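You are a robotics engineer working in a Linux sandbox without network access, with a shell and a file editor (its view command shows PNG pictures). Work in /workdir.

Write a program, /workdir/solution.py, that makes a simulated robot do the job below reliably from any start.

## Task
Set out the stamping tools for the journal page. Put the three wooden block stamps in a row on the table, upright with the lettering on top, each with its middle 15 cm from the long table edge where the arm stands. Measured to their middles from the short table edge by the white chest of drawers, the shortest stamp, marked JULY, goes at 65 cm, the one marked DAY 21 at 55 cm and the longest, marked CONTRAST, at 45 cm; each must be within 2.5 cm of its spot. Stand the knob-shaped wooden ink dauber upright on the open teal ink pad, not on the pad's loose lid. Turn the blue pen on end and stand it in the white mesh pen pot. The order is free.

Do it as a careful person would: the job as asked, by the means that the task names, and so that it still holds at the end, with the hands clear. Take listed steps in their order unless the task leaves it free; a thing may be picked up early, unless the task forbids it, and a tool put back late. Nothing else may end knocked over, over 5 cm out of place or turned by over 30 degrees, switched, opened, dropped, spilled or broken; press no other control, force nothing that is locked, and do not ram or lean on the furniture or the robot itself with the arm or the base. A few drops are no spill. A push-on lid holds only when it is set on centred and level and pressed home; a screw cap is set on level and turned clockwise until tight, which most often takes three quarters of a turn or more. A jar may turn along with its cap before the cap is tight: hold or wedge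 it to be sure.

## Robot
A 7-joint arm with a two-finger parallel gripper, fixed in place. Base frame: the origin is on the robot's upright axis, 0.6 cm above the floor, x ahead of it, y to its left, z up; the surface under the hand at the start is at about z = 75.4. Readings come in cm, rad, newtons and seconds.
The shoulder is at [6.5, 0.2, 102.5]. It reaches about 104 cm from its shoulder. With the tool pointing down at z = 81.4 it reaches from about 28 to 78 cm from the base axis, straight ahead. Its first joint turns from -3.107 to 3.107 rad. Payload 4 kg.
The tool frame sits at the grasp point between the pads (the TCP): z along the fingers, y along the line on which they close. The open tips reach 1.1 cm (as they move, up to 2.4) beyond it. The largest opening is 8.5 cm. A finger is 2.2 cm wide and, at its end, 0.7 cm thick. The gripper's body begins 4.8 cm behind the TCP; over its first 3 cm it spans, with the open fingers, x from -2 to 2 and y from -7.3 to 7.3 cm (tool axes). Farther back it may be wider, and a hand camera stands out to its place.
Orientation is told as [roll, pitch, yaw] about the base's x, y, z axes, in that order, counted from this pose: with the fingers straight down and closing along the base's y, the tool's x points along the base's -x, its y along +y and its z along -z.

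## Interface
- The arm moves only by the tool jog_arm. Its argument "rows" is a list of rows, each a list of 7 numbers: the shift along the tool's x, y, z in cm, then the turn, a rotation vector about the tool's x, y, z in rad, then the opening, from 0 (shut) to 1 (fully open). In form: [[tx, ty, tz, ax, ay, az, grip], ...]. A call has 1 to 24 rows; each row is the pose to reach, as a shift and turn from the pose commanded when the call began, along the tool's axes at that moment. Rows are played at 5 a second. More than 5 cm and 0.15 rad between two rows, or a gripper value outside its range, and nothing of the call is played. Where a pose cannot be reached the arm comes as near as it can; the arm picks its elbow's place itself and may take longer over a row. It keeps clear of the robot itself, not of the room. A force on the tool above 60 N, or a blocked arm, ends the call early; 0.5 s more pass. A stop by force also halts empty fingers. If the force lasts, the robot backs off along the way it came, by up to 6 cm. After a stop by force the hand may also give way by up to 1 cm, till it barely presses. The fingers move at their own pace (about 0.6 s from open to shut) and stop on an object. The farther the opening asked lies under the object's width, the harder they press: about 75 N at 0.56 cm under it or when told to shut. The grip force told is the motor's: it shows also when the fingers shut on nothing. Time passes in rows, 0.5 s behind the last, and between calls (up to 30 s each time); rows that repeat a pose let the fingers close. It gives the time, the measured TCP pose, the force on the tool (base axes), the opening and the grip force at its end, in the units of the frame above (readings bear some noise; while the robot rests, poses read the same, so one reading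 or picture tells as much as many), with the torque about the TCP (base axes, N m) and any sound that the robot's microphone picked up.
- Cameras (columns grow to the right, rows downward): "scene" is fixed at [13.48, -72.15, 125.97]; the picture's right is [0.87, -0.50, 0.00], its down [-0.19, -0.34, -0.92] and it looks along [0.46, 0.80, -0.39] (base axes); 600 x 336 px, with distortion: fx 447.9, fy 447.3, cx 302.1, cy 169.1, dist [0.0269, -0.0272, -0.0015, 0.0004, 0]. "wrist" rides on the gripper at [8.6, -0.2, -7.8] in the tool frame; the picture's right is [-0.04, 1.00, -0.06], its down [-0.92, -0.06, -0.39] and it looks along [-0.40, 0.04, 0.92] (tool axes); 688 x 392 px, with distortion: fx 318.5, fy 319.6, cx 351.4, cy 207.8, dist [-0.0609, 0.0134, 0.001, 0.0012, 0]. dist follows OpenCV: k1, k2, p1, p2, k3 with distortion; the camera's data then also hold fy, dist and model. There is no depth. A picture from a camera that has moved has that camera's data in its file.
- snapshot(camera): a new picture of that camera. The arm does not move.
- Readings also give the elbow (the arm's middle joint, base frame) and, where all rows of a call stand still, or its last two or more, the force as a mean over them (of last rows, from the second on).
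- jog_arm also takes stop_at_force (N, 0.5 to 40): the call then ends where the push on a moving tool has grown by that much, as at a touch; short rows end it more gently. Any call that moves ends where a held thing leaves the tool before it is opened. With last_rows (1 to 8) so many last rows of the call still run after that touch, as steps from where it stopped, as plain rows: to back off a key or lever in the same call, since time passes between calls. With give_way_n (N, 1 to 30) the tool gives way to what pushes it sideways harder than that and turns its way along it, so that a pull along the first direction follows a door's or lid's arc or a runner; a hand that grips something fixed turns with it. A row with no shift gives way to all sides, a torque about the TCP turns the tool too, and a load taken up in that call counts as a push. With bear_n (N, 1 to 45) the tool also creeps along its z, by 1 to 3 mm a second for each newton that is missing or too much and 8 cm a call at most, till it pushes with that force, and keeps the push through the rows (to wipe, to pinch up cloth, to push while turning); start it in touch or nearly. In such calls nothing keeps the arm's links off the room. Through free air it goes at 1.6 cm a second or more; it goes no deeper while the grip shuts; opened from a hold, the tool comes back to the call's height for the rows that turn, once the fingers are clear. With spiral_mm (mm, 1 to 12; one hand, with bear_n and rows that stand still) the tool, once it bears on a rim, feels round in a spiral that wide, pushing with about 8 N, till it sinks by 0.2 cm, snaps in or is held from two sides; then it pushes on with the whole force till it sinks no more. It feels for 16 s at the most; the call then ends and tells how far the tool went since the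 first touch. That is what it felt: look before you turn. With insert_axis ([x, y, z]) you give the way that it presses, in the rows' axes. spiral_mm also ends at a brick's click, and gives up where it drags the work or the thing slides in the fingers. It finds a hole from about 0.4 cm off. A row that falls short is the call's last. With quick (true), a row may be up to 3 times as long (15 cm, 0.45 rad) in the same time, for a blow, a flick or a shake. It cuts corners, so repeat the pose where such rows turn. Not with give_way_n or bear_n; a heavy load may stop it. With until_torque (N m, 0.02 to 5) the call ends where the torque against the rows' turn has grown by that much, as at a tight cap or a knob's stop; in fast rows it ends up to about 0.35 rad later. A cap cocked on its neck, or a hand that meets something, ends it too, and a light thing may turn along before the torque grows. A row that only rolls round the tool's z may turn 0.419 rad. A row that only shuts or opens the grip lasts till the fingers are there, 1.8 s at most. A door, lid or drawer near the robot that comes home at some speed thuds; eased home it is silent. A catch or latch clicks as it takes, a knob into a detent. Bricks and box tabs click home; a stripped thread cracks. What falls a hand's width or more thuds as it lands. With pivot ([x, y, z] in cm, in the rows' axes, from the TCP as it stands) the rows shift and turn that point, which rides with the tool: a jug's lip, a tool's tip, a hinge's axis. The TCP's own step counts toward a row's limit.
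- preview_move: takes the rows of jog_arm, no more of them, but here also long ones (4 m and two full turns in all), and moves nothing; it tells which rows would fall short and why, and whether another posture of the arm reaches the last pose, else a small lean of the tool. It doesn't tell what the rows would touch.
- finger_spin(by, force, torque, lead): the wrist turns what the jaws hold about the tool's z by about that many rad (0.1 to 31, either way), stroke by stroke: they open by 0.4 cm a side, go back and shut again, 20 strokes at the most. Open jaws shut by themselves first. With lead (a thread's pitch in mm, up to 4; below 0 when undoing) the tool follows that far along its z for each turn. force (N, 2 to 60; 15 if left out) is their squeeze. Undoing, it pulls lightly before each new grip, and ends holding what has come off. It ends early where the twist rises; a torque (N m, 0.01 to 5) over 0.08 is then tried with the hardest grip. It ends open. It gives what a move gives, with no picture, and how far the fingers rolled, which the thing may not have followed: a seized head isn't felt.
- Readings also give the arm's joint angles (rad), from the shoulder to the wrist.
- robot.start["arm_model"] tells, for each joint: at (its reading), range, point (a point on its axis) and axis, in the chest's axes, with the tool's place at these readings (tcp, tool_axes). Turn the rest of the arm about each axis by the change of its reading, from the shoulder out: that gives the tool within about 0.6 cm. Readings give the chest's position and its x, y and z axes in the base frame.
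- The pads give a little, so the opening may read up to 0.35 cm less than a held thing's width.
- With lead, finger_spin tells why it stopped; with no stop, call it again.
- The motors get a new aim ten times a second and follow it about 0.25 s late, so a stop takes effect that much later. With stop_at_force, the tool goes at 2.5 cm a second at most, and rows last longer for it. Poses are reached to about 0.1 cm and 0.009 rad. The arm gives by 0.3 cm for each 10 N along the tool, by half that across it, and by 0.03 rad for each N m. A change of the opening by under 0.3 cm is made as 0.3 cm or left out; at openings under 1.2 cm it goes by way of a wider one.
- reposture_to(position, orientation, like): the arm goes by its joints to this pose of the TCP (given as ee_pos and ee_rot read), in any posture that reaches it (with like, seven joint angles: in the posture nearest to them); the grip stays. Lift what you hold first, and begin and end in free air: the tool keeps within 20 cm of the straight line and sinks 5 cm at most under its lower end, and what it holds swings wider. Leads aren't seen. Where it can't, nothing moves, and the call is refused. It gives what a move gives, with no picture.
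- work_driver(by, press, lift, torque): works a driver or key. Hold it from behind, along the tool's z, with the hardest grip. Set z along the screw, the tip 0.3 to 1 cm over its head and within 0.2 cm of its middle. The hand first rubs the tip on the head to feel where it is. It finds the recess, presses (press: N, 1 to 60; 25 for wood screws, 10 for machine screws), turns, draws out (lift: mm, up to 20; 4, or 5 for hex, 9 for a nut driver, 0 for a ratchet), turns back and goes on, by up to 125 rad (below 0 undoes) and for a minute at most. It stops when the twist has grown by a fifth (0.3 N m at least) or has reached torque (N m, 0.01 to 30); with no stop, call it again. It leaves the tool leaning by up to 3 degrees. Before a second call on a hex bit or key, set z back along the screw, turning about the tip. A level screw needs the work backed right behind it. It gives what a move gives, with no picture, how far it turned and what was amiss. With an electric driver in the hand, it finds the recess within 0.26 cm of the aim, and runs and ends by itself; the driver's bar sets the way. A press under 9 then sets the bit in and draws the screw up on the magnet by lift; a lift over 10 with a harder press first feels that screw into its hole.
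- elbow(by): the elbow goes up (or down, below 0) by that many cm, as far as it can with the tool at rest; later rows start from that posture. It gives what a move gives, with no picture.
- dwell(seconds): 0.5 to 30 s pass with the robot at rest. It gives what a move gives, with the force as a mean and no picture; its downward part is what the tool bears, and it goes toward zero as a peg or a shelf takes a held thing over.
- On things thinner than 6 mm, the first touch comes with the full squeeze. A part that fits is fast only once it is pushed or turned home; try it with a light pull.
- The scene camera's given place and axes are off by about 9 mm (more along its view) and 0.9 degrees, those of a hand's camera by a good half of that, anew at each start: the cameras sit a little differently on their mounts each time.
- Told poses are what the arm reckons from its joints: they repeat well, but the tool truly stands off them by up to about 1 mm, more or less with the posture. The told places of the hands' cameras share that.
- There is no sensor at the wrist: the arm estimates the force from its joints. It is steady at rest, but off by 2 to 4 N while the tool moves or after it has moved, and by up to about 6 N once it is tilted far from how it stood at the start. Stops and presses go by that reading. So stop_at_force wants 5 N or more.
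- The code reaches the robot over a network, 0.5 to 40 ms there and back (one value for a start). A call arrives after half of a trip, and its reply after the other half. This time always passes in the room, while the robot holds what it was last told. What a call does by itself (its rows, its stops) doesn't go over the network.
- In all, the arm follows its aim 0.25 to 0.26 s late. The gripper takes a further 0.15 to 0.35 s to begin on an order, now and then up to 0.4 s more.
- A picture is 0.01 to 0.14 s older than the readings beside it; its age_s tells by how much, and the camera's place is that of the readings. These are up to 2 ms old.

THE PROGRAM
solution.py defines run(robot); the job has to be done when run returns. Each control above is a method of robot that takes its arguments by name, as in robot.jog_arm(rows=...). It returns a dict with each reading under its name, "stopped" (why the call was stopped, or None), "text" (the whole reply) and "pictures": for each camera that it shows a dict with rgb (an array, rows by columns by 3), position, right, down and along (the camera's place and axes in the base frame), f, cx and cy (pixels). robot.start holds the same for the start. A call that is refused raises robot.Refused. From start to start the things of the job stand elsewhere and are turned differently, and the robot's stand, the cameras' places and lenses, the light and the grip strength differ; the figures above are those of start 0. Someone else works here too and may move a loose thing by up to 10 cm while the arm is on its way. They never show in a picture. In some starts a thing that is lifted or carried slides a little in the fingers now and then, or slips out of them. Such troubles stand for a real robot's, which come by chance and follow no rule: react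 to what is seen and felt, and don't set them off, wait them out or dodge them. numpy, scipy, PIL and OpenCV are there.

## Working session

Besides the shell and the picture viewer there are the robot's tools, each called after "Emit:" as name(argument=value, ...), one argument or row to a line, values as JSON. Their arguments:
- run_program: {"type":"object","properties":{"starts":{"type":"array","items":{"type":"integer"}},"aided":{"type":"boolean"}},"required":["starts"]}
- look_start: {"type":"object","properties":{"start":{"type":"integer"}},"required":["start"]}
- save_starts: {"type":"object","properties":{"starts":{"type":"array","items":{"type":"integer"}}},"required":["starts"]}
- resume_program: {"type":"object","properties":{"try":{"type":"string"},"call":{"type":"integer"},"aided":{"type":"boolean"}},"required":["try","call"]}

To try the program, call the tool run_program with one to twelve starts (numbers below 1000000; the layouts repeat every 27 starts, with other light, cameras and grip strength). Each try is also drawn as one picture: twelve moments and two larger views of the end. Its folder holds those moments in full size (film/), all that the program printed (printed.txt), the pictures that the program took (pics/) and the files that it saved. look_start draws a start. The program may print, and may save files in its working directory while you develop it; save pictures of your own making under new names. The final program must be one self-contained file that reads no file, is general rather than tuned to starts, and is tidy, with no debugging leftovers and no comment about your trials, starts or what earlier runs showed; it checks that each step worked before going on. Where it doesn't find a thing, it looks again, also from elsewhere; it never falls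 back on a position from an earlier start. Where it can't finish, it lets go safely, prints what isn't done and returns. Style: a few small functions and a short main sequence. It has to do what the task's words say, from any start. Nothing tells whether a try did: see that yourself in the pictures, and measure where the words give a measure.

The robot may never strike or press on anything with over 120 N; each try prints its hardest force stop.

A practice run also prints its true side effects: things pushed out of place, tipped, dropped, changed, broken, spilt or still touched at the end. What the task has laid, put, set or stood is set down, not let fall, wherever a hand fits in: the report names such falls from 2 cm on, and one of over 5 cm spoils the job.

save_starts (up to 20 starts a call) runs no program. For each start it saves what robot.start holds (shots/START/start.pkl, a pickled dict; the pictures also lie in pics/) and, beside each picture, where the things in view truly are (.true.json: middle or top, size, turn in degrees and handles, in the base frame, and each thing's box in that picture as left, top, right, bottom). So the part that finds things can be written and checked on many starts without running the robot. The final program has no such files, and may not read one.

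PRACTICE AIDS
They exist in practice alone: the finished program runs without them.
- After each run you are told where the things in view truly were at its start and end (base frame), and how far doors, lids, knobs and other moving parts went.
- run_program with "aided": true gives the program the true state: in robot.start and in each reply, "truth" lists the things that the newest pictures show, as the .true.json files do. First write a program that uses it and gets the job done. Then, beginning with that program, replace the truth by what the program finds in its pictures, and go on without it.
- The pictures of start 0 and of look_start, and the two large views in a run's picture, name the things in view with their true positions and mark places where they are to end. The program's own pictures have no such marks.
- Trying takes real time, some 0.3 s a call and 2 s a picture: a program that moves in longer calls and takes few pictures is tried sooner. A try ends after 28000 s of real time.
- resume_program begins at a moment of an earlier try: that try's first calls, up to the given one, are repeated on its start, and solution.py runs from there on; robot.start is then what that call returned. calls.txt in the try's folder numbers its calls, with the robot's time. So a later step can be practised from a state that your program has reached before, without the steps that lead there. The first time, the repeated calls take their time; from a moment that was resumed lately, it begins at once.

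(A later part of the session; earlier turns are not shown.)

Emit:
run_program(
  starts=[29,30,31,33,34,35,36,37,38,39],
  aided=true,
)

```text
start 29: the program crashed; ended at 604 s after 347 calls; force stops 0; side effects: none; picture: runs/014_start29/film.png
truly, at the start (base frame, cm): rubber stamp middle [67.9, -40.1, 76.3], turned -47.0 degrees; craft table front strip top [38.3, 21.7, 75.0], turned -97.0 degrees; rubber stamp middle [72.0, -17.5, 76.3], turned -92.0 degrees; rubber stamp middle [71.4, -27.0, 76.3], turned -104.0 degrees; ink dauber middle [71.4, -1.0, 78.6], turned 126.0 degrees; teal ink pad middle [85.0, -9.6, 76.1], turned 169.0 degrees; fineliner pen middle [57.7, -17.7, 75.5], turned 86.0 degrees; pen pot middle [28.9, -55.0, 79.9], turned 120.0 degrees; fineliner pen middle [57.6, -14.0, 75.5], turned 81.0 degrees; chipboard tag middle [51.7, -35.5, 75.1], turned -148.0 degrees; chipboard tag middle [60.9, -27.6, 75.1], turned -73.0 degrees; pen cap middle [63.0, -17.9, 75.5], turned 86.0 degrees; pen cap middle [62.9, -14.7, 75.5], turned 81.0 degrees
truly, at the end (base frame, cm): rubber stamp middle [38.3, 1.6, 76.3], turned -96.0 degrees; rubber stamp middle [37.1, -8.3, 76.3], turned -96.0 degrees; rubber stamp middle [36.0, -18.2, 76.3], turned -96.0 degrees; ink dauber middle [84.9, -9.5, 80.1], turned 119.0 degrees; teal ink pad middle [85.0, -9.6, 76.1], turned 169.0 degrees; fineliner pen middle [57.7, -17.7, 75.5], turned 86.0 degrees; pen pot middle [28.9, -55.0, 79.9], turned 120.0 degrees; fineliner pen middle [57.6, -14.0, 75.5], turned 81.0 degrees; pen cap middle [62.9, -14.7, 75.5], turned 81.0 degrees; pen cap middle [63.0, -17.9, 75.5], turned 86.0 degrees; chipboard tag middle [60.9, -27.6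, 75.1], turned -73.0 degrees; chipboard tag middle [51.7, -35.5, 75.1], turned -148.0 degrees; brown ink pad lid middle [84.0, -21.9, 76.4], turned -49.0 degrees; brown ink pad middle [84.0, -21.9, 75.8], turned -49.0 degrees; sheet music scrap middle [53.7, -49.5, 75.1], its own corners [[48.3, -44.1, 75.1], [47.1, -53.6, 75.1], [59.1, -54.9, 75.1], [60.2, -45.5, 75.1]], 100% lying open; doodle page middle [72.5, 14.6, 77.4], its own corners [[62.4, 22.7, 77.4], [60.9, 8.5, 77.4], [82.6, 6.1, 77.4], [84.0, 21.0, 77.4]], 100% lying open
truly, parts that move: white paint lid turns from 0 (shut) to 150 (open) degrees: -0 at the start, -0 to -0 on the way, -0 at the end; orange paint lid turns from 0 (shut) to 150 (open) degrees: -0 at the start, -0 to -0 on the way, -0 at the end; blue paint lid turns from 0 (shut) to 150 (open) degrees: 125 at the start, 125 to 125 on the way, 125 at the end; mint paint lid turns from 0 (shut) to 150 (open) degrees: -0 at the start, -0 to -0 on the way, -0 at the end; teal paint lid turns from 0 (shut) to 150 (open) degrees: -0 at the start, -0 to -0 on the way, -0 at the end; yellow paint lid turns from 0 (shut) to 150 (open) degrees: -0 at the start, -0 to -0 on the way, -0 at the end; heat tool switch turns from -12 (shut) to 12 (open) degrees: -12 at the start, -12 to -12 on the way, -12 at the end; pale blue paint lid turns from 0 (shut) to 150 (open) degrees: -0 at the start, -0 to -0 on the way, -0 at the end
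CONTRAST: it has moved; looking again
Traceback (most recent call last):
  File "solution.py", line 1189, in run
    try: _run(_SPY[0])
         ~~~~^^^^^^^^^
  File "solution.py", line 1108, in run
    set_out(Table(arm), undone)
    ~~~~~~~^^^^^^^^^^^^^^^^^^^^
  File "solution.py", line 1095, in set_out
    quiet &= settle(table, name)
             ~~~~~~^^^^^^^^^^^^^
  File "solution.py", line 1076, in settle
    thing = table.find(name)
  File "solution.py", line 910, in find
    thing = self.look(spot, name)
  File "solution.py", line 1164, in g
    try: r = f(*a, **k)
             ~^^^^^^^^^
  File "solution.py", line 896, in look
    return self.take_in(views, [name, *HOMES.values()]).get(name)
           ~~~~~~~~~~~~^^^^^^^^^^^^^^^^^^^^^^^^^^^^^^^^
  File "solution.py", line 1181, in _take_in
    r = _ti(self, views, wanted)
  File "solution.py", line 885, in take_in
    real = (likeness(self.overview, cloud) > 0.15) | (likeness(views, cloud) > 0.65)
            ~~~~~~~~^^^^^^^^^^^^^^^^^^^^^^
  File "solution.py", line 447, in likeness
    patches = view.at("detail", np.float32(points[:, None, None] + sheet(0, 0.2, 0.2))).reshape(len(points), -1)
              ~~~~~~~^^^^^^^^^^^^^^^^^^^^^^^^^^^^^^^^^^^^^^^^^^^^^^^^^^^^^^^^^^^^^^^^^^
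  File "solution.py", line 353, in at
    values = np.float32(cv2.remap(getattr(self, layer), pixels, None, cv2.INTER_LINEAR))
                        ~~~~~~~~~^^^^^^^^^^^^^^^^^^^^^^^^^^^^^^^^^^^^^^^^^^^^^^^^^^^^^^
cv2.error: OpenCV(4.12.0) /io/opencv/modules/imgproc/src/imgwarp.cpp:1703: error: (-215:Assertion failed) !_map1.empty() in function 'remap'

start 30: the program ran to its end; ended at 815 s after 484 calls; force stops 0; side effects: none; picture: runs/014_start30/film.png
truly, at the start (base frame, cm): rubber stamp middle [71.1, -23.4, 77.6], turned -39.0 degrees; craft table front strip top [33.9, 34.1, 76.3], turned -89.0 degrees; rubber stamp middle [72.3, -0.4, 77.6], turned -84.0 degrees; rubber stamp middle [73.0, -9.9, 77.6], turned -96.0 degrees; ink dauber middle [69.6, 8.7, 79.9], turned 120.0 degrees; teal ink pad middle [84.2, 9.0, 77.3], turned 176.0 degrees; fineliner pen middle [58.1, -2.5, 76.8], turned 94.0 degrees; pen pot middle [44.8, -39.9, 81.2], turned 48.0 degrees; white paint lid middle [54.5, 33.5, 78.3], turned to -0.0 degrees (shut 0.0, open 150.0); orange paint lid middle [54.4, 36.4, 78.3], turned to -0.0 degrees (shut 0.0, open 150.0); blue paint lid middle [56.5, 39.5, 79.1], turned to 125.0 degrees (shut 0.0, open 150.0); mint paint lid middle [54.2, 42.4, 78.3], turned to -0.0 degrees (shut 0.0, open 150.0); bright paint strip middle [54.4, 40.9, 77.4], turned -89.0 degrees
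truly, at the end (base frame, cm): rubber stamp middle [36.4, 14.2, 77.6], turned 91.0 degrees; craft table front strip top [33.9, 34.1, 76.3], turned -89.0 degrees; rubber stamp middle [36.5, 4.2, 77.6], turned -89.0 degrees; rubber stamp middle [36.8, -5.8, 77.6], turned -89.0 degrees; ink dauber middle [84.1, 8.9, 81.4], turned 119.0 degrees; teal ink pad middle [84.2, 9.0, 77.3], turned 176.0 degrees; fineliner pen middle [44.8, -39.6, 83.0], turned 0.0 degrees; pen pot middle [44.8, -39.9, 81.2], turned 48.0 degrees; pen cap middle [44.9, -39.6, 88.3], turned 0.0 degrees; chipboard tag middle [55.4, -19.4, 76.4], turned -81.0 degrees; sheet music scrap middle [58.3, -34.6, 76.3], its own corners [[52.2, -29.9, 76.3], [52.2, -39.4, 76.3], [64.3, -39.2, 76.3], [64.2, -29.8, 76.3]], 100% lying open; chipboard tag middle [55.1, -12.4, 76.4], turned -95.0 degrees; blotted tag middle [59.0, -44.6, 76.4], turned -83.0 degrees; fineliner pen middle [57.6, 1.2, 76.8], turned 89.0 degrees; pen cap middle [62.9, 1.1, 76.8], turned 89.0 degrees
truly, parts that move: white paint lid turns from 0 (shut) to 150 (open) degrees: -0 at the start, -0 to -0 on the way, -0 at the end; orange paint lid turns from 0 (shut) to 150 (open) degrees: -0 at the start, -0 to -0 on the way, -0 at the end; blue paint lid turns from 0 (shut) to 150 (open) degrees: 125 at the start, 125 to 125 on the way, 125 at the end; mint paint lid turns from 0 (shut) to 150 (open) degrees: -0 at the start, -0 to -0 on the way, -0 at the end; teal paint lid turns from 0 (shut) to 150 (open) degrees: -0 at the start, -0 to -0 on the way, -0 at the end; yellow paint lid turns from 0 (shut) to 150 (open) degrees: -0 at the start, -0 to -0 on the way, -0 at the end; journal cover turns from 180 (shut) to 0 (open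) degrees: 0.1 at the start, 0.1 to 0.1 on the way, 0.1 at the end; heat tool switch turns from -12 (shut) to 12 (open) degrees: -12 at the start, -12 to -12 on the way, -12 at the end
All is set out.

start 31: the program ran to its end; ended at 814 s after 483 calls; force stops 0; side effects: none; picture: runs/014_start31/film.png
truly, at the start (base frame, cm): rubber stamp middle [73.1, -22.0, 78.0], turned -35.0 degrees; craft table front strip top [32.0, 32.8, 76.8], turned -85.0 degrees; rubber stamp middle [72.7, 1.0, 78.0], turned -80.0 degrees; rubber stamp middle [74.0, -8.4, 78.0], turned -92.0 degrees; ink dauber middle [52.6, 17.5, 80.3], turned -179.0 degrees; teal ink pad middle [83.9, 11.3, 77.8], turned -180.0 degrees; fineliner pen middle [58.7, -2.0, 77.2], turned 98.0 degrees; pen pot middle [43.8, -44.6, 81.6], turned 118.0 degrees
truly, at the end (base frame, cm): rubber stamp middle [35.9, 13.0, 78.0], turned 95.0 degrees; craft table front strip top [32.0, 32.8, 76.8], turned -85.0 degrees; rubber stamp middle [36.9, 3.0, 78.0], turned -85.0 degrees; rubber stamp middle [37.8, -7.0, 78.0], turned -85.0 degrees; ink dauber middle [83.8, 11.3, 81.8], turned 145.0 degrees; teal ink pad middle [84.1, 11.2, 77.8], turned -180.0 degrees; fineliner pen middle [43.8, -44.6, 83.4], turned 5.0 degrees; pen pot middle [43.8, -44.6, 81.6], turned 118.0 degrees; pen cap middle [43.8, -44.6, 88.8], turned 5.0 degrees; chipboard tag middle [55.9, -22.5, 76.8], turned -87.0 degrees; sheet music scrap middle [61.1, -34.1, 76.8], its own corners [[54.7, -29.8, 76.8], [55.4, -39.3, 76.8], [67.4, -38.2, 76.8], [66.7, -28.8, 76.8]], 100% lying open; chipboard tag middle [55.7, -11.4, 76.8], turned -79.0 degrees; blotted tag middle [59.0, -45.2, 76.8],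 turned -87.0 degrees; fineliner pen middle [57.9, 1.6, 77.2], turned 93.0 degrees; pen cap middle [63.2, 1.9, 77.2], turned 93.0 degrees
truly, parts that move: white paint lid turns from 0 (shut) to 150 (open) degrees: -0 at the start, -0 to -0 on the way, -0 at the end; orange paint lid turns from 0 (shut) to 150 (open) degrees: -0 at the start, -0 to -0 on the way, -0 at the end; blue paint lid turns from 0 (shut) to 150 (open) degrees: 125 at the start, 125 to 125 on the way, 125 at the end; mint paint lid turns from 0 (shut) to 150 (open) degrees: -0 at the start, -0 to -0 on the way, -0 at the end; teal paint lid turns from 0 (shut) to 150 (open) degrees: -0 at the start, -0 to -0 on the way, -0 at the end; yellow paint lid turns from 0 (shut) to 150 (open) degrees: -0 at the start, -0 to -0 on the way, -0 at the end; heat tool switch turns from -12 (shut) to 12 (open) degrees: -12 at the start, -12 to -12 on the way, -12 at the end; lilac paint lid turns from 0 (shut) to 150 (open) degrees: -0 at the start, -0 to -0 on the way, -0 at the end
All is set out.

start 33: the program ran to its end; ended at 905 s after 518 calls; force stops 0; side effects: none; picture: runs/014_start33/film.png
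truly, at the start (base frame, cm): rubber stamp middle [71.9, -20.4, 77.1], turned -34.0 degrees; craft table front strip top [29.6, 33.5, 75.9], turned -84.0 degrees; rubber stamp middle [71.0, 2.7, 77.1], turned -79.0 degrees; rubber stamp middle [72.5, -6.7, 77.1], turned -91.0 degrees; ink dauber middle [63.8, 19.4, 79.5], turned 49.0 degrees; teal ink pad middle [81.9, 13.1, 76.9], turned -179.0 degrees; fineliner pen middle [57.0, -0.7, 76.3], turned 99.0 degrees; pen pot middle [30.8, -27.4, 80.8], turned -130.0 degrees
truly, at the end (base frame, cm): rubber stamp middle [34.1, 13.7, 77.1], turned 96.0 degrees; craft table front strip top [29.6, 33.5, 75.9], turned -84.0 degrees; rubber stamp middle [35.2, 3.6, 77.1], turned 96.0 degrees; rubber stamp middle [36.2, -6.2, 77.1], turned -84.0 degrees; ink dauber middle [81.6, 13.2, 80.9], turned 85.0 degrees; teal ink pad middle [82.0, 13.1, 76.9], turned -179.0 degrees; fineliner pen middle [30.7, -27.5, 82.6], turned -28.0 degrees; pen pot middle [30.8, -27.4, 80.8], turned -130.0 degrees; pen cap middle [30.8, -27.5, 87.9], turned -28.0 degrees; chipboard tag middle [54.9, -19.1, 76.0], turned -73.0 degrees; sheet music scrap middle [60.1, -32.7, 75.9], its own corners [[53.6, -28.6, 75.9], [54.5, -38.0, 75.9], [66.6, -36.7, 75.9], [65.6, -27.3, 75.9]], 100% lying open; chipboard tag middle [60.8, -10.2, 76.0], turned -72.0 degrees; fineliner pen middle [56.2, 2.9, 76.3], turned 94.0 degrees; pen cap middle [61.5, 3.4, 76.3], turned 94.0 degrees
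truly, parts that move: white paint lid turns from 0 (shut) to 150 (open) degrees: -0 at the start, -0 to -0 on the way, -0 at the end; journal cover turns from 180 (shut) to 0 (open) degrees: 0.1 at the start, 0.1 to 0.1 on the way, 0.1 at the end; orange paint lid turns from 0 (shut) to 150 (open) degrees: -0 at the start, -0 to -0 on the way, -0 at the end; blue paint lid turns from 0 (shut) to 150 (open) degrees: 125 at the start, 125 to 125 on the way, 125 at the end; mint paint lid turns from 0 (shut) to 150 (open) degrees: -0 at the start, -0 to -0 on the way, -0 at the end; teal paint lid turns from 0 (shut) to 150 (open) degrees: -0 at the start, -0 to -0 on the way, -0 at the end; yellow paint lid turns from 0 (shut) to 150 (open) degrees: -0 at the start, -0 to -0 on the way, -0 at the end; heat tool switch turns from -12 (shut) to 12 (open) degrees: -12 at the start, -12 to -12 on the way, -12 at the end
DAY 21: it has moved; looking again
All is set out.

start 34: the program ran to its end; ended at 788 s after 473 calls; force stops 0; side effects: none; picture: runs/014_start34/film.png
truly, at the start (base frame, cm): rubber stamp middle [78.5, -22.6, 77.7], turned -33.0 degrees; craft table front strip top [35.6, 30.8, 76.4], turned -83.0 degrees; rubber stamp middle [77.4, 0.4, 77.7], turned -78.0 degrees; rubber stamp middle [79.0, -9.0, 77.7], turned -90.0 degrees; ink dauber middle [64.8, 9.9, 80.0], turned -126.0 degrees; teal ink pad middle [88.2, 11.0, 77.4], turned -178.0 degrees; fineliner pen middle [63.4, -3.1, 76.9], turned 100.0 degrees; pen pot middle [34.6, -34.0, 81.3], turned -98.0 degrees
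truly, at the end (base frame, cm): rubber stamp middle [40.4, 11.1, 77.7], turned 97.0 degrees; craft table front strip top [35.6, 30.8, 76.4], turned -83.0 degrees; rubber stamp middle [41.6, 1.2, 77.7], turned -83.0 degrees; rubber stamp middle [42.8, -8.7, 77.7], turned -84.0 degrees; ink dauber middle [88.0, 10.9, 81.5], turned -128.0 degrees; teal ink pad middle [88.2, 11.1, 77.4], turned -178.0 degrees; fineliner pen middle [34.6, -33.9, 83.1], turned -11.0 degrees; pen pot middle [34.6, -34.0, 81.3], turned -98.0 degrees; pen cap middle [34.7, -33.9, 88.4], turned -11.0 degrees; chipboard tag middle [64.6, -25.5, 76.5], turned -81.0 degrees; sheet music scrap middle [66.9, -35.0, 76.4], its own corners [[60.4, -31.0, 76.4], [61.3, -40.4, 76.4], [73.4, -38.9, 76.4], [72.3, -29.6, 76.4]], 100% lying open; chipboard tag middle [64.1, -13.4, 76.5], turned -77.0 degrees; blotted tag middle [64.8, -44.9, 76.5], turned -85.0 degrees; fineliner pen middle [62.5, 0.5, 76.9], turned 95.0 degrees
truly, parts that move: white paint lid turns from 0 (shut) to 150 (open) degrees: -0 at the start, -0 to -0 on the way, -0 at the end; orange paint lid turns from 0 (shut) to 150 (open) degrees: -0 at the start, -0 to -0 on the way, -0 at the end; blue paint lid turns from 0 (shut) to 150 (open) degrees: 125 at the start, 125 to 125 on the way, 125 at the end; journal cover turns from 180 (shut) to 0 (open) degrees: 0.1 at the start, 0.1 to 0.1 on the way, 0.1 at the end; mint paint lid turns from 0 (shut) to 150 (open) degrees: -0 at the start, -0 to -0 on the way, -0 at the end; teal paint lid turns from 0 (shut) to 150 (open) degrees: -0 at the start, -0 to -0 on the way, -0 at the end; yellow paint lid turns from 0 (shut) to 150 (open) degrees: -0 at the start, -0 to -0 on the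 way, -0 at the end; heat tool switch turns from -12 (shut) to 12 (open) degrees: -12 at the start, -12 to -12 on the way, -12 at the end
CONTRAST: it has moved; looking again
All is set out.

start 35: the program ran to its end; ended at 758 s after 455 calls; force stops 0; side effects: none; picture: runs/014_start35/film.png
truly, at the start (base frame, cm): rubber stamp middle [68.1, -36.7, 77.8], turned -45.0 degrees; craft table front strip top [36.3, 24.0, 76.6], turned -95.0 degrees; rubber stamp middle [71.4, -13.9, 77.8], turned -90.0 degrees; rubber stamp middle [71.2, -23.4, 77.8], turned -102.0 degrees; ink dauber middle [59.9, 0.8, 80.2], turned 92.0 degrees; teal ink pad middle [84.1, -5.5, 77.6], turned 171.0 degrees; fineliner pen middle [57.1, -14.6, 77.1], turned 88.0 degrees; pen pot middle [34.7, -42.7, 81.5], turned -143.0 degrees; fineliner pen middle [56.9, -10.9, 77.1], turned 83.0 degrees; chipboard tag middle [58.8, -23.1, 76.7], turned -96.0 degrees; chipboard tag middle [54.7, -36.6, 76.7], turned -98.0 degrees; pen cap middle [62.4, -14.7, 77.1], turned 88.0 degrees; pen cap middle [62.2, -11.4, 77.1], turned 83.0 degrees; sheet music scrap middle [54.3, -46.6, 76.6], its own corners [[48.7, -41.4, 76.6], [47.8, -50.9, 76.6], [59.9, -51.7, 76.6], [60.6, -42.3, 76.6]], 100% lying open
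truly, at the end (base frame, cm): rubber stamp middle [36.7, 3.8, 77.8], turned -90.0 degrees; craft table front strip top [36.3, 24.0, 76.6], turned -95.0 degrees; rubber stamp middle [36.4, -6.1, 77.8], turned -94.0 degrees; rubber stamp middle [35.7, -16.0, 77.8], turned -95.0 degrees; ink dauber middle [84.0, -5.5, 81.6], turned 88.0 degrees; teal ink pad middle [84.1, -5.5, 77.6], turned 171.0 degrees; fineliner pen middle [34.9, -42.6, 83.3], turned -18.0 degrees; pen pot middle [34.7, -42.7, 81.5], turned -143.0 degrees; pen cap middle [35.0, -42.6, 88.6], turned -18.0 degrees; chipboard tag middle [54.7, -36.6, 76.7], turned -98.0 degrees; chipboard tag middle [58.8, -23.1, 76.7], turned -96.0 degrees; fineliner pen middle [56.9, -10.9, 77.1], turned 83.0 degrees; sheet music scrap middle [54.3, -46.6, 76.6], its own corners [[48.7, -41.4, 76.6], [47.8, -50.9, 76.6], [59.9, -51.7, 76.6], [60.6, -42.3, 76.6]], 100% lying open; pen cap middle [62.2, -11.4, 77.1], turned 83.0 degrees; blotted tag middle [57.2, -56.4, 76.7], turned -98.0 degrees
truly, parts that move: white paint lid turns from 0 (shut) to 150 (open) degrees: -0 at the start, -0 to -0 on the way, -0 at the end; orange paint lid turns from 0 (shut) to 150 (open) degrees: -0 at the start, -0 to -0 on the way, -0 at the end; blue paint lid turns from 0 (shut) to 150 (open) degrees: 125 at the start, 125 to 125 on the way, 125 at the end; mint paint lid turns from 0 (shut) to 150 (open) degrees: -0 at the start, -0 to -0 on the way, -0 at the end; teal paint lid turns from 0 (shut) to 150 (open) degrees: -0 at the start, -0 to -0 on the way, -0 at the end; yellow paint lid turns from 0 (shut) to 150 (open) degrees: -0 at the start, -0 to -0 on the way, -0 at the end; journal cover turns from 180 (shut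) to 0 (open) degrees: 0.1 at the start, 0.1 to 0.1 on the way, 0.1 at the end; heat tool switch turns from -12 (shut) to 12 (open) degrees: -12 at the start, -12 to -12 on the way, -12 at the end
JULY: it was lost on the way; looking again
DAY 21: it has moved; looking again
All is set out.

start 36: the program ran to its end; ended at 749 s after 437 calls; force stops 0; side effects: none; picture: runs/014_start36/film.png
truly, at the start (base frame, cm): rubber stamp middle [72.8, -22.9, 77.6], turned -38.0 degrees; craft table front strip top [33.8, 33.5, 76.3], turned -88.0 degrees; rubber stamp middle [73.3, 0.1, 77.6], turned -83.0 degrees; rubber stamp middle [74.2, -9.3, 77.6], turned -95.0 degrees; ink dauber middle [64.4, 9.9, 79.9], turned -135.0 degrees; teal ink pad middle [84.8, 9.9, 77.3], turned 178.0 degrees; fineliner pen middle [59.1, -2.3, 76.8], turned 95.0 degrees; pen pot middle [41.8, -40.7, 81.2], turned -54.0 degrees; fineliner pen middle [58.5, 1.3, 76.8], turned 90.0 degrees
truly, at the end (base frame, cm): rubber stamp middle [37.2, 13.5, 77.6], turned 93.0 degrees; rubber stamp middle [37.6, 3.5, 77.6], turned -87.0 degrees; rubber stamp middle [38.0, -6.4, 77.6], turned -87.0 degrees; ink dauber middle [84.6, 9.9, 81.4], turned -137.0 degrees; teal ink pad middle [84.8, 9.9, 77.3], turned 178.0 degrees; fineliner pen middle [41.9, -40.4, 83.0], turned 2.0 degrees; pen pot middle [41.8, -40.7, 81.2], turned -54.0 degrees; pen cap middle [41.9, -40.4, 88.3], turned 2.0 degrees; chipboard tag middle [56.3, -18.9, 76.4], turned -108.0 degrees; sheet music scrap middle [60.2, -34.4, 76.3], its own corners [[54.0, -30.0, 76.3], [54.3, -39.5, 76.3], [66.4, -38.8, 76.3], [66.0, -29.4, 76.3]], 100% lying open; blotted tag middle [60.0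, -43.9, 76.4], turned -84.0 degrees; chipboard tag middle [64.0, -11.1, 76.4], turned -104.0 degrees; fineliner pen middle [58.5, 1.3, 76.8], turned 90.0 degrees; pen cap middle [63.8, 1.4, 76.8], turned 90.0 degrees
truly, parts that move: white paint lid turns from 0 (shut) to 150 (open) degrees: -0 at the start, -0 to -0 on the way, -0 at the end; orange paint lid turns from 0 (shut) to 150 (open) degrees: -0 at the start, -0 to -0 on the way, -0 at the end; blue paint lid turns from 0 (shut) to 150 (open) degrees: 125 at the start, 125 to 125 on the way, 125 at the end; mint paint lid turns from 0 (shut) to 150 (open) degrees: -0 at the start, -0 to -0 on the way, -0 at the end; teal paint lid turns from 0 (shut) to 150 (open) degrees: -0 at the start, -0 to -0 on the way, -0 at the end; yellow paint lid turns from 0 (shut) to 150 (open) degrees: -0 at the start, -0 to -0 on the way, -0 at the end; heat tool switch turns from -12 (shut) to 12 (open) degrees: -12 at the start, -12 to -12 on the way, -12 at the end; lilac paint lid turns from 0 (shut) to 150 (open) degrees: -0 at the start, -0 to -0 on the way, -0 at the end
All is set out.

start 37: the program ran to its end; ended at 829 s after 465 calls; force stops 0; side effects: none; picture: runs/014_start37/film.png
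truly, at the start (base frame, cm): rubber stamp middle [71.9, -28.0, 78.2], turned -40.0 degrees; rubber stamp middle [73.6, -5.0, 78.2], turned -85.0 degrees; rubber stamp middle [74.0, -14.5, 78.2], turned -97.0 degrees; ink dauber middle [78.3, 6.5, 80.5], turned 9.0 degrees; teal ink pad middle [85.6, 4.2, 77.9], turned 175.0 degrees; fineliner pen middle [59.3, -6.8, 77.4], turned 93.0 degrees; pen pot middle [33.6, -23.1, 81.8], turned -37.0 degrees; chipboard tag middle [55.8, -16.7, 77.0], turned -102.0 degrees; fineliner pen middle [58.9, -3.2, 77.4], turned 88.0 degrees; pen cap middle [64.7, -6.5, 77.4], turned 93.0 degrees; pen cap middle [64.2, -3.3, 77.4], turned 88.0 degrees; chipboard tag middle [60.6, -27.1, 77.0], turned -49.0 degrees
truly, at the end (base frame, cm): rubber stamp middle [38.2, 10.0, 78.2], turned 90.0 degrees; rubber stamp middle [38.3, 0.0, 78.2], turned -91.0 degrees; rubber stamp middle [38.1, -10.0, 78.2], turned -90.0 degrees; ink dauber middle [85.6, 4.2, 82.0], turned 6.0 degrees; teal ink pad middle [85.7, 4.2, 77.9], turned 175.0 degrees; fineliner pen middle [33.7, -23.0, 83.6], turned -19.0 degrees; pen pot middle [33.6, -23.1, 81.8], turned -37.0 degrees; pen cap middle [33.8, -23.0, 88.9], turned -19.0 degrees; chipboard tag middle [55.8, -16.7, 77.0], turned -102.0 degrees; chipboard tag middle [60.6, -27.1, 77.0], turned -49.0 degrees; sheet music scrap middle [58.8, -38.9, 76.9], its own corners [[52.9, -34.1, 76.9], [52.7, -43.6, 76.9], [64.8, -43.6, 76.9], [64.9, -34.2, 76.9]], 100% lying open; fineliner pen middle [58.9, -3.2, 77.4], turned 88.0 degrees; blotted tag middle [63.0, -48.3, 77.0], turned -92.0 degrees; pen cap middle [64.2, -3.3, 77.4], turned 88.0 degrees
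truly, parts that move: white paint lid turns from 0 (shut) to 150 (open) degrees: -0 at the start, -0 to -0 on the way, -0 at the end; orange paint lid turns from 0 (shut) to 150 (open) degrees: -0 at the start, -0 to -0 on the way, -0 at the end; mint paint lid turns from 0 (shut) to 150 (open) degrees: -0 at the start, -0 to -0 on the way, -0 at the end; blue paint lid turns from 0 (shut) to 150 (open) degrees: 125 at the start, 125 to 125 on the way, 125 at the end; teal paint lid turns from 0 (shut) to 150 (open) degrees: -0 at the start, -0 to -0 on the way, -0 at the end; yellow paint lid turns from 0 (shut) to 150 (open) degrees: -0 at the start, -0 to -0 on the way, -0 at the end; heat tool switch turns from -12 (shut) to 12 (open) degrees: -12 at the start, -12 to -12 on the way, -12 at the end; journal cover turns from 180 (shut) to 0 (open) degrees: 0.1 at the start, 0.1 to 0.1 on the way, 0.1 at the end
CONTRAST: it was lost on the way; looking again
All is set out.

start 38: the program ran to its end; ended at 764 s after 439 calls; force stops 0; side effects: none; picture: runs/014_start38/film.png
truly, at the start (base frame, cm): rubber stamp middle [70.4, -28.2, 76.4], turned -41.0 degrees; craft table front strip top [35.2, 30.7, 75.2], turned -91.0 degrees; rubber stamp middle [72.4, -5.2, 76.4], turned -86.0 degrees; rubber stamp middle [72.7, -14.7, 76.4], turned -98.0 degrees; ink dauber middle [55.5, 15.3, 78.8], turned 144.0 degrees; teal ink pad middle [84.6, 3.8, 76.2], turned 174.0 degrees; fineliner pen middle [58.1, -6.8, 75.6], turned 92.0 degrees; pen pot middle [27.4, -35.4, 80.1], turned 116.0 degrees; fineliner pen middle [57.7, -3.1, 75.6], turned 87.0 degrees
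truly, at the end (base frame, cm): rubber stamp middle [37.1, 10.6, 76.4], turned 89.0 degrees; craft table front strip top [35.2, 30.7, 75.2], turned -91.0 degrees; rubber stamp middle [37.0, 0.4, 76.4], turned -91.0 degrees; rubber stamp middle [36.8, -9.5, 76.4], turned -91.0 degrees; ink dauber middle [84.5, 3.6, 80.2], turned 131.0 degrees; teal ink pad middle [84.6, 3.8, 76.2], turned 174.0 degrees; fineliner pen middle [27.1, -35.6, 81.9], turned -19.0 degrees; pen pot middle [27.4, -35.4, 80.1], turned 116.0 degrees; pen cap middle [27.2, -35.6, 87.2], turned -19.0 degrees; chipboard tag middle [52.5, -28.0, 75.3], turned -127.0 degrees; sheet music scrap middle [57.1, -38.9, 75.2], its own corners [[51.2, -34.0, 75.2], [50.9, -43.5, 75.2], [63.0, -43.7, 75.2], [63.2, -34.3, 75.2]], 100% lying open; chipboard tag middle [60.5, -16.3, 75.3], turned -109.0 degrees; blotted tag middle [57.8, -48.3, 75.3], turned -81.0 degrees; fineliner pen middle [57.7, -3.1, 75.6], turned 87.0 degrees; pen cap middle [63.0, -3.3, 75.6], turned 87.0 degrees
truly, parts that move: white paint lid turns from 0 (shut) to 150 (open) degrees: -0 at the start, -0 to -0 on the way, -0 at the end; orange paint lid turns from 0 (shut) to 150 (open) degrees: -0 at the start, -0 to -0 on the way, -0 at the end; journal cover turns from 180 (shut) to 0 (open) degrees: 0.1 at the start, 0.1 to 0.1 on the way, 0.1 at the end; blue paint lid turns from 0 (shut) to 150 (open) degrees: 125 at the start, 125 to 125 on the way, 125 at the end; mint paint lid turns from 0 (shut) to 150 (open) degrees: -0 at the start, -0 to -0 on the way, -0 at the end; teal paint lid turns from 0 (shut) to 150 (open) degrees: -0 at the start, -0 to -0 on the way, -0 at the end; yellow paint lid turns from 0 (shut)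 to 150 (open) degrees: -0 at the start, -0 to -0 on the way, -0 at the end; heat tool switch turns from -12 (shut) to 12 (open) degrees: -12 at the start, -12 to -12 on the way, -12 at the end
All is set out.

start 39: the program ran to its end; ended at 835 s after 473 calls; force stops 0; side effects: none; picture: runs/014_start39/film.png
truly, at the start (base frame, cm): rubber stamp middle [68.9, -16.6, 77.0], turned -39.0 degrees; craft table front strip top [31.4, 40.7, 75.7], turned -89.0 degrees; rubber stamp middle [70.0, 6.5, 77.0], turned -84.0 degrees; rubber stamp middle [70.7, -3.0, 77.0], turned -96.0 degrees; ink dauber middle [63.5, 25.3, 79.3], turned 126.0 degrees; teal ink pad middle [81.8, 16.0, 76.8], turned 177.0 degrees; fineliner pen middle [55.8, 4.3, 76.2], turned 94.0 degrees; pen pot middle [35.2, -19.7, 80.6], turned 104.0 degrees; chipboard tag middle [52.7, -14.7, 75.8], turned -92.0 degrees; sheet music scrap middle [56.1, -27.8, 75.8], its own corners [[50.1, -23.2, 75.8], [50.1, -32.7, 75.8], [62.2, -32.3, 75.8], [62.1, -23.0, 75.8]], 100% lying open; chipboard tag middle [60.0, -6.0, 75.8], turned -104.0 degrees; blotted tag middle [55.1, -38.2, 75.8], turned -81.0 degrees; fineliner pen middle [55.2, 8.0, 76.2], turned 89.0 degrees; pen cap middle [61.1, 4.8, 76.2], turned 94.0 degrees; pen cap middle [60.6, 7.9, 76.2], turned 89.0 degrees
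truly, at the end (base frame, cm): rubber stamp middle [34.2, 20.8, 77.0], turned 91.0 degrees; craft table front strip top [31.4, 40.7, 75.7], turned -89.0 degrees; rubber stamp middle [34.4, 10.8, 77.0], turned -89.0 degrees; rubber stamp middle [34.6, 0.7, 77.0], turned -89.0 degrees; ink dauber middle [81.7, 16.0, 80.8], turned 114.0 degrees; teal ink pad middle [81.8, 16.0, 76.8], turned 177.0 degrees; fineliner pen middle [35.1, -19.7, 82.4], turned -12.0 degrees; pen pot middle [35.2, -19.7, 80.6], turned 104.0 degrees; pen cap middle [35.3, -19.7, 87.8], turned -12.0 degrees; sheet music scrap middle [56.1, -27.8, 75.8], its own corners [[50.1, -23.2, 75.8], [50.1, -32.7, 75.8], [62.2, -32.3, 75.8], [62.1, -23.0, 75.8]], 100% lying open; chipboard tag middle [52.7, -14.7, 75.8], turned -92.0 degrees; blotted tag middle [55.1, -38.2, 75.8], turned -81.0 degrees; chipboard tag middle [60.0, -6.0, 75.8], turned -104.0 degrees; fineliner pen middle [55.2, 8.0, 76.2], turned 89.0 degrees
truly, parts that move: heat tool switch turns from -12 (shut) to 12 (open) degrees: -12 at the start, -12 to -12 on the way, -12 at the end; white paint lid turns from 0 (shut) to 150 (open) degrees: -0 at the start, -0 to -0 on the way, -0 at the end; orange paint lid turns from 0 (shut) to 150 (open) degrees: -0 at the start, -0 to -0 on the way, -0 at the end; blue paint lid turns from 0 (shut) to 150 (open) degrees: 125 at the start, 125 to 125 on the way, 125 at the end; mint paint lid turns from 0 (shut) to 150 (open) degrees: -0 at the start, -0 to -0 on the way, -0 at the end; teal paint lid turns from 0 (shut) to 150 (open) degrees: -0 at the start, -0 to -0 on the way, -0 at the end; yellow paint lid turns from 0 (shut) to 150 (open) degrees: -0 at the start, -0 to -0 on the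 way, -0 at the end; pale blue paint lid turns from 0 (shut) to 150 (open) degrees: -0 at the start, -0 to -0 on the way, -0 at the end
JULY: it has moved; looking again
All is set out.
```

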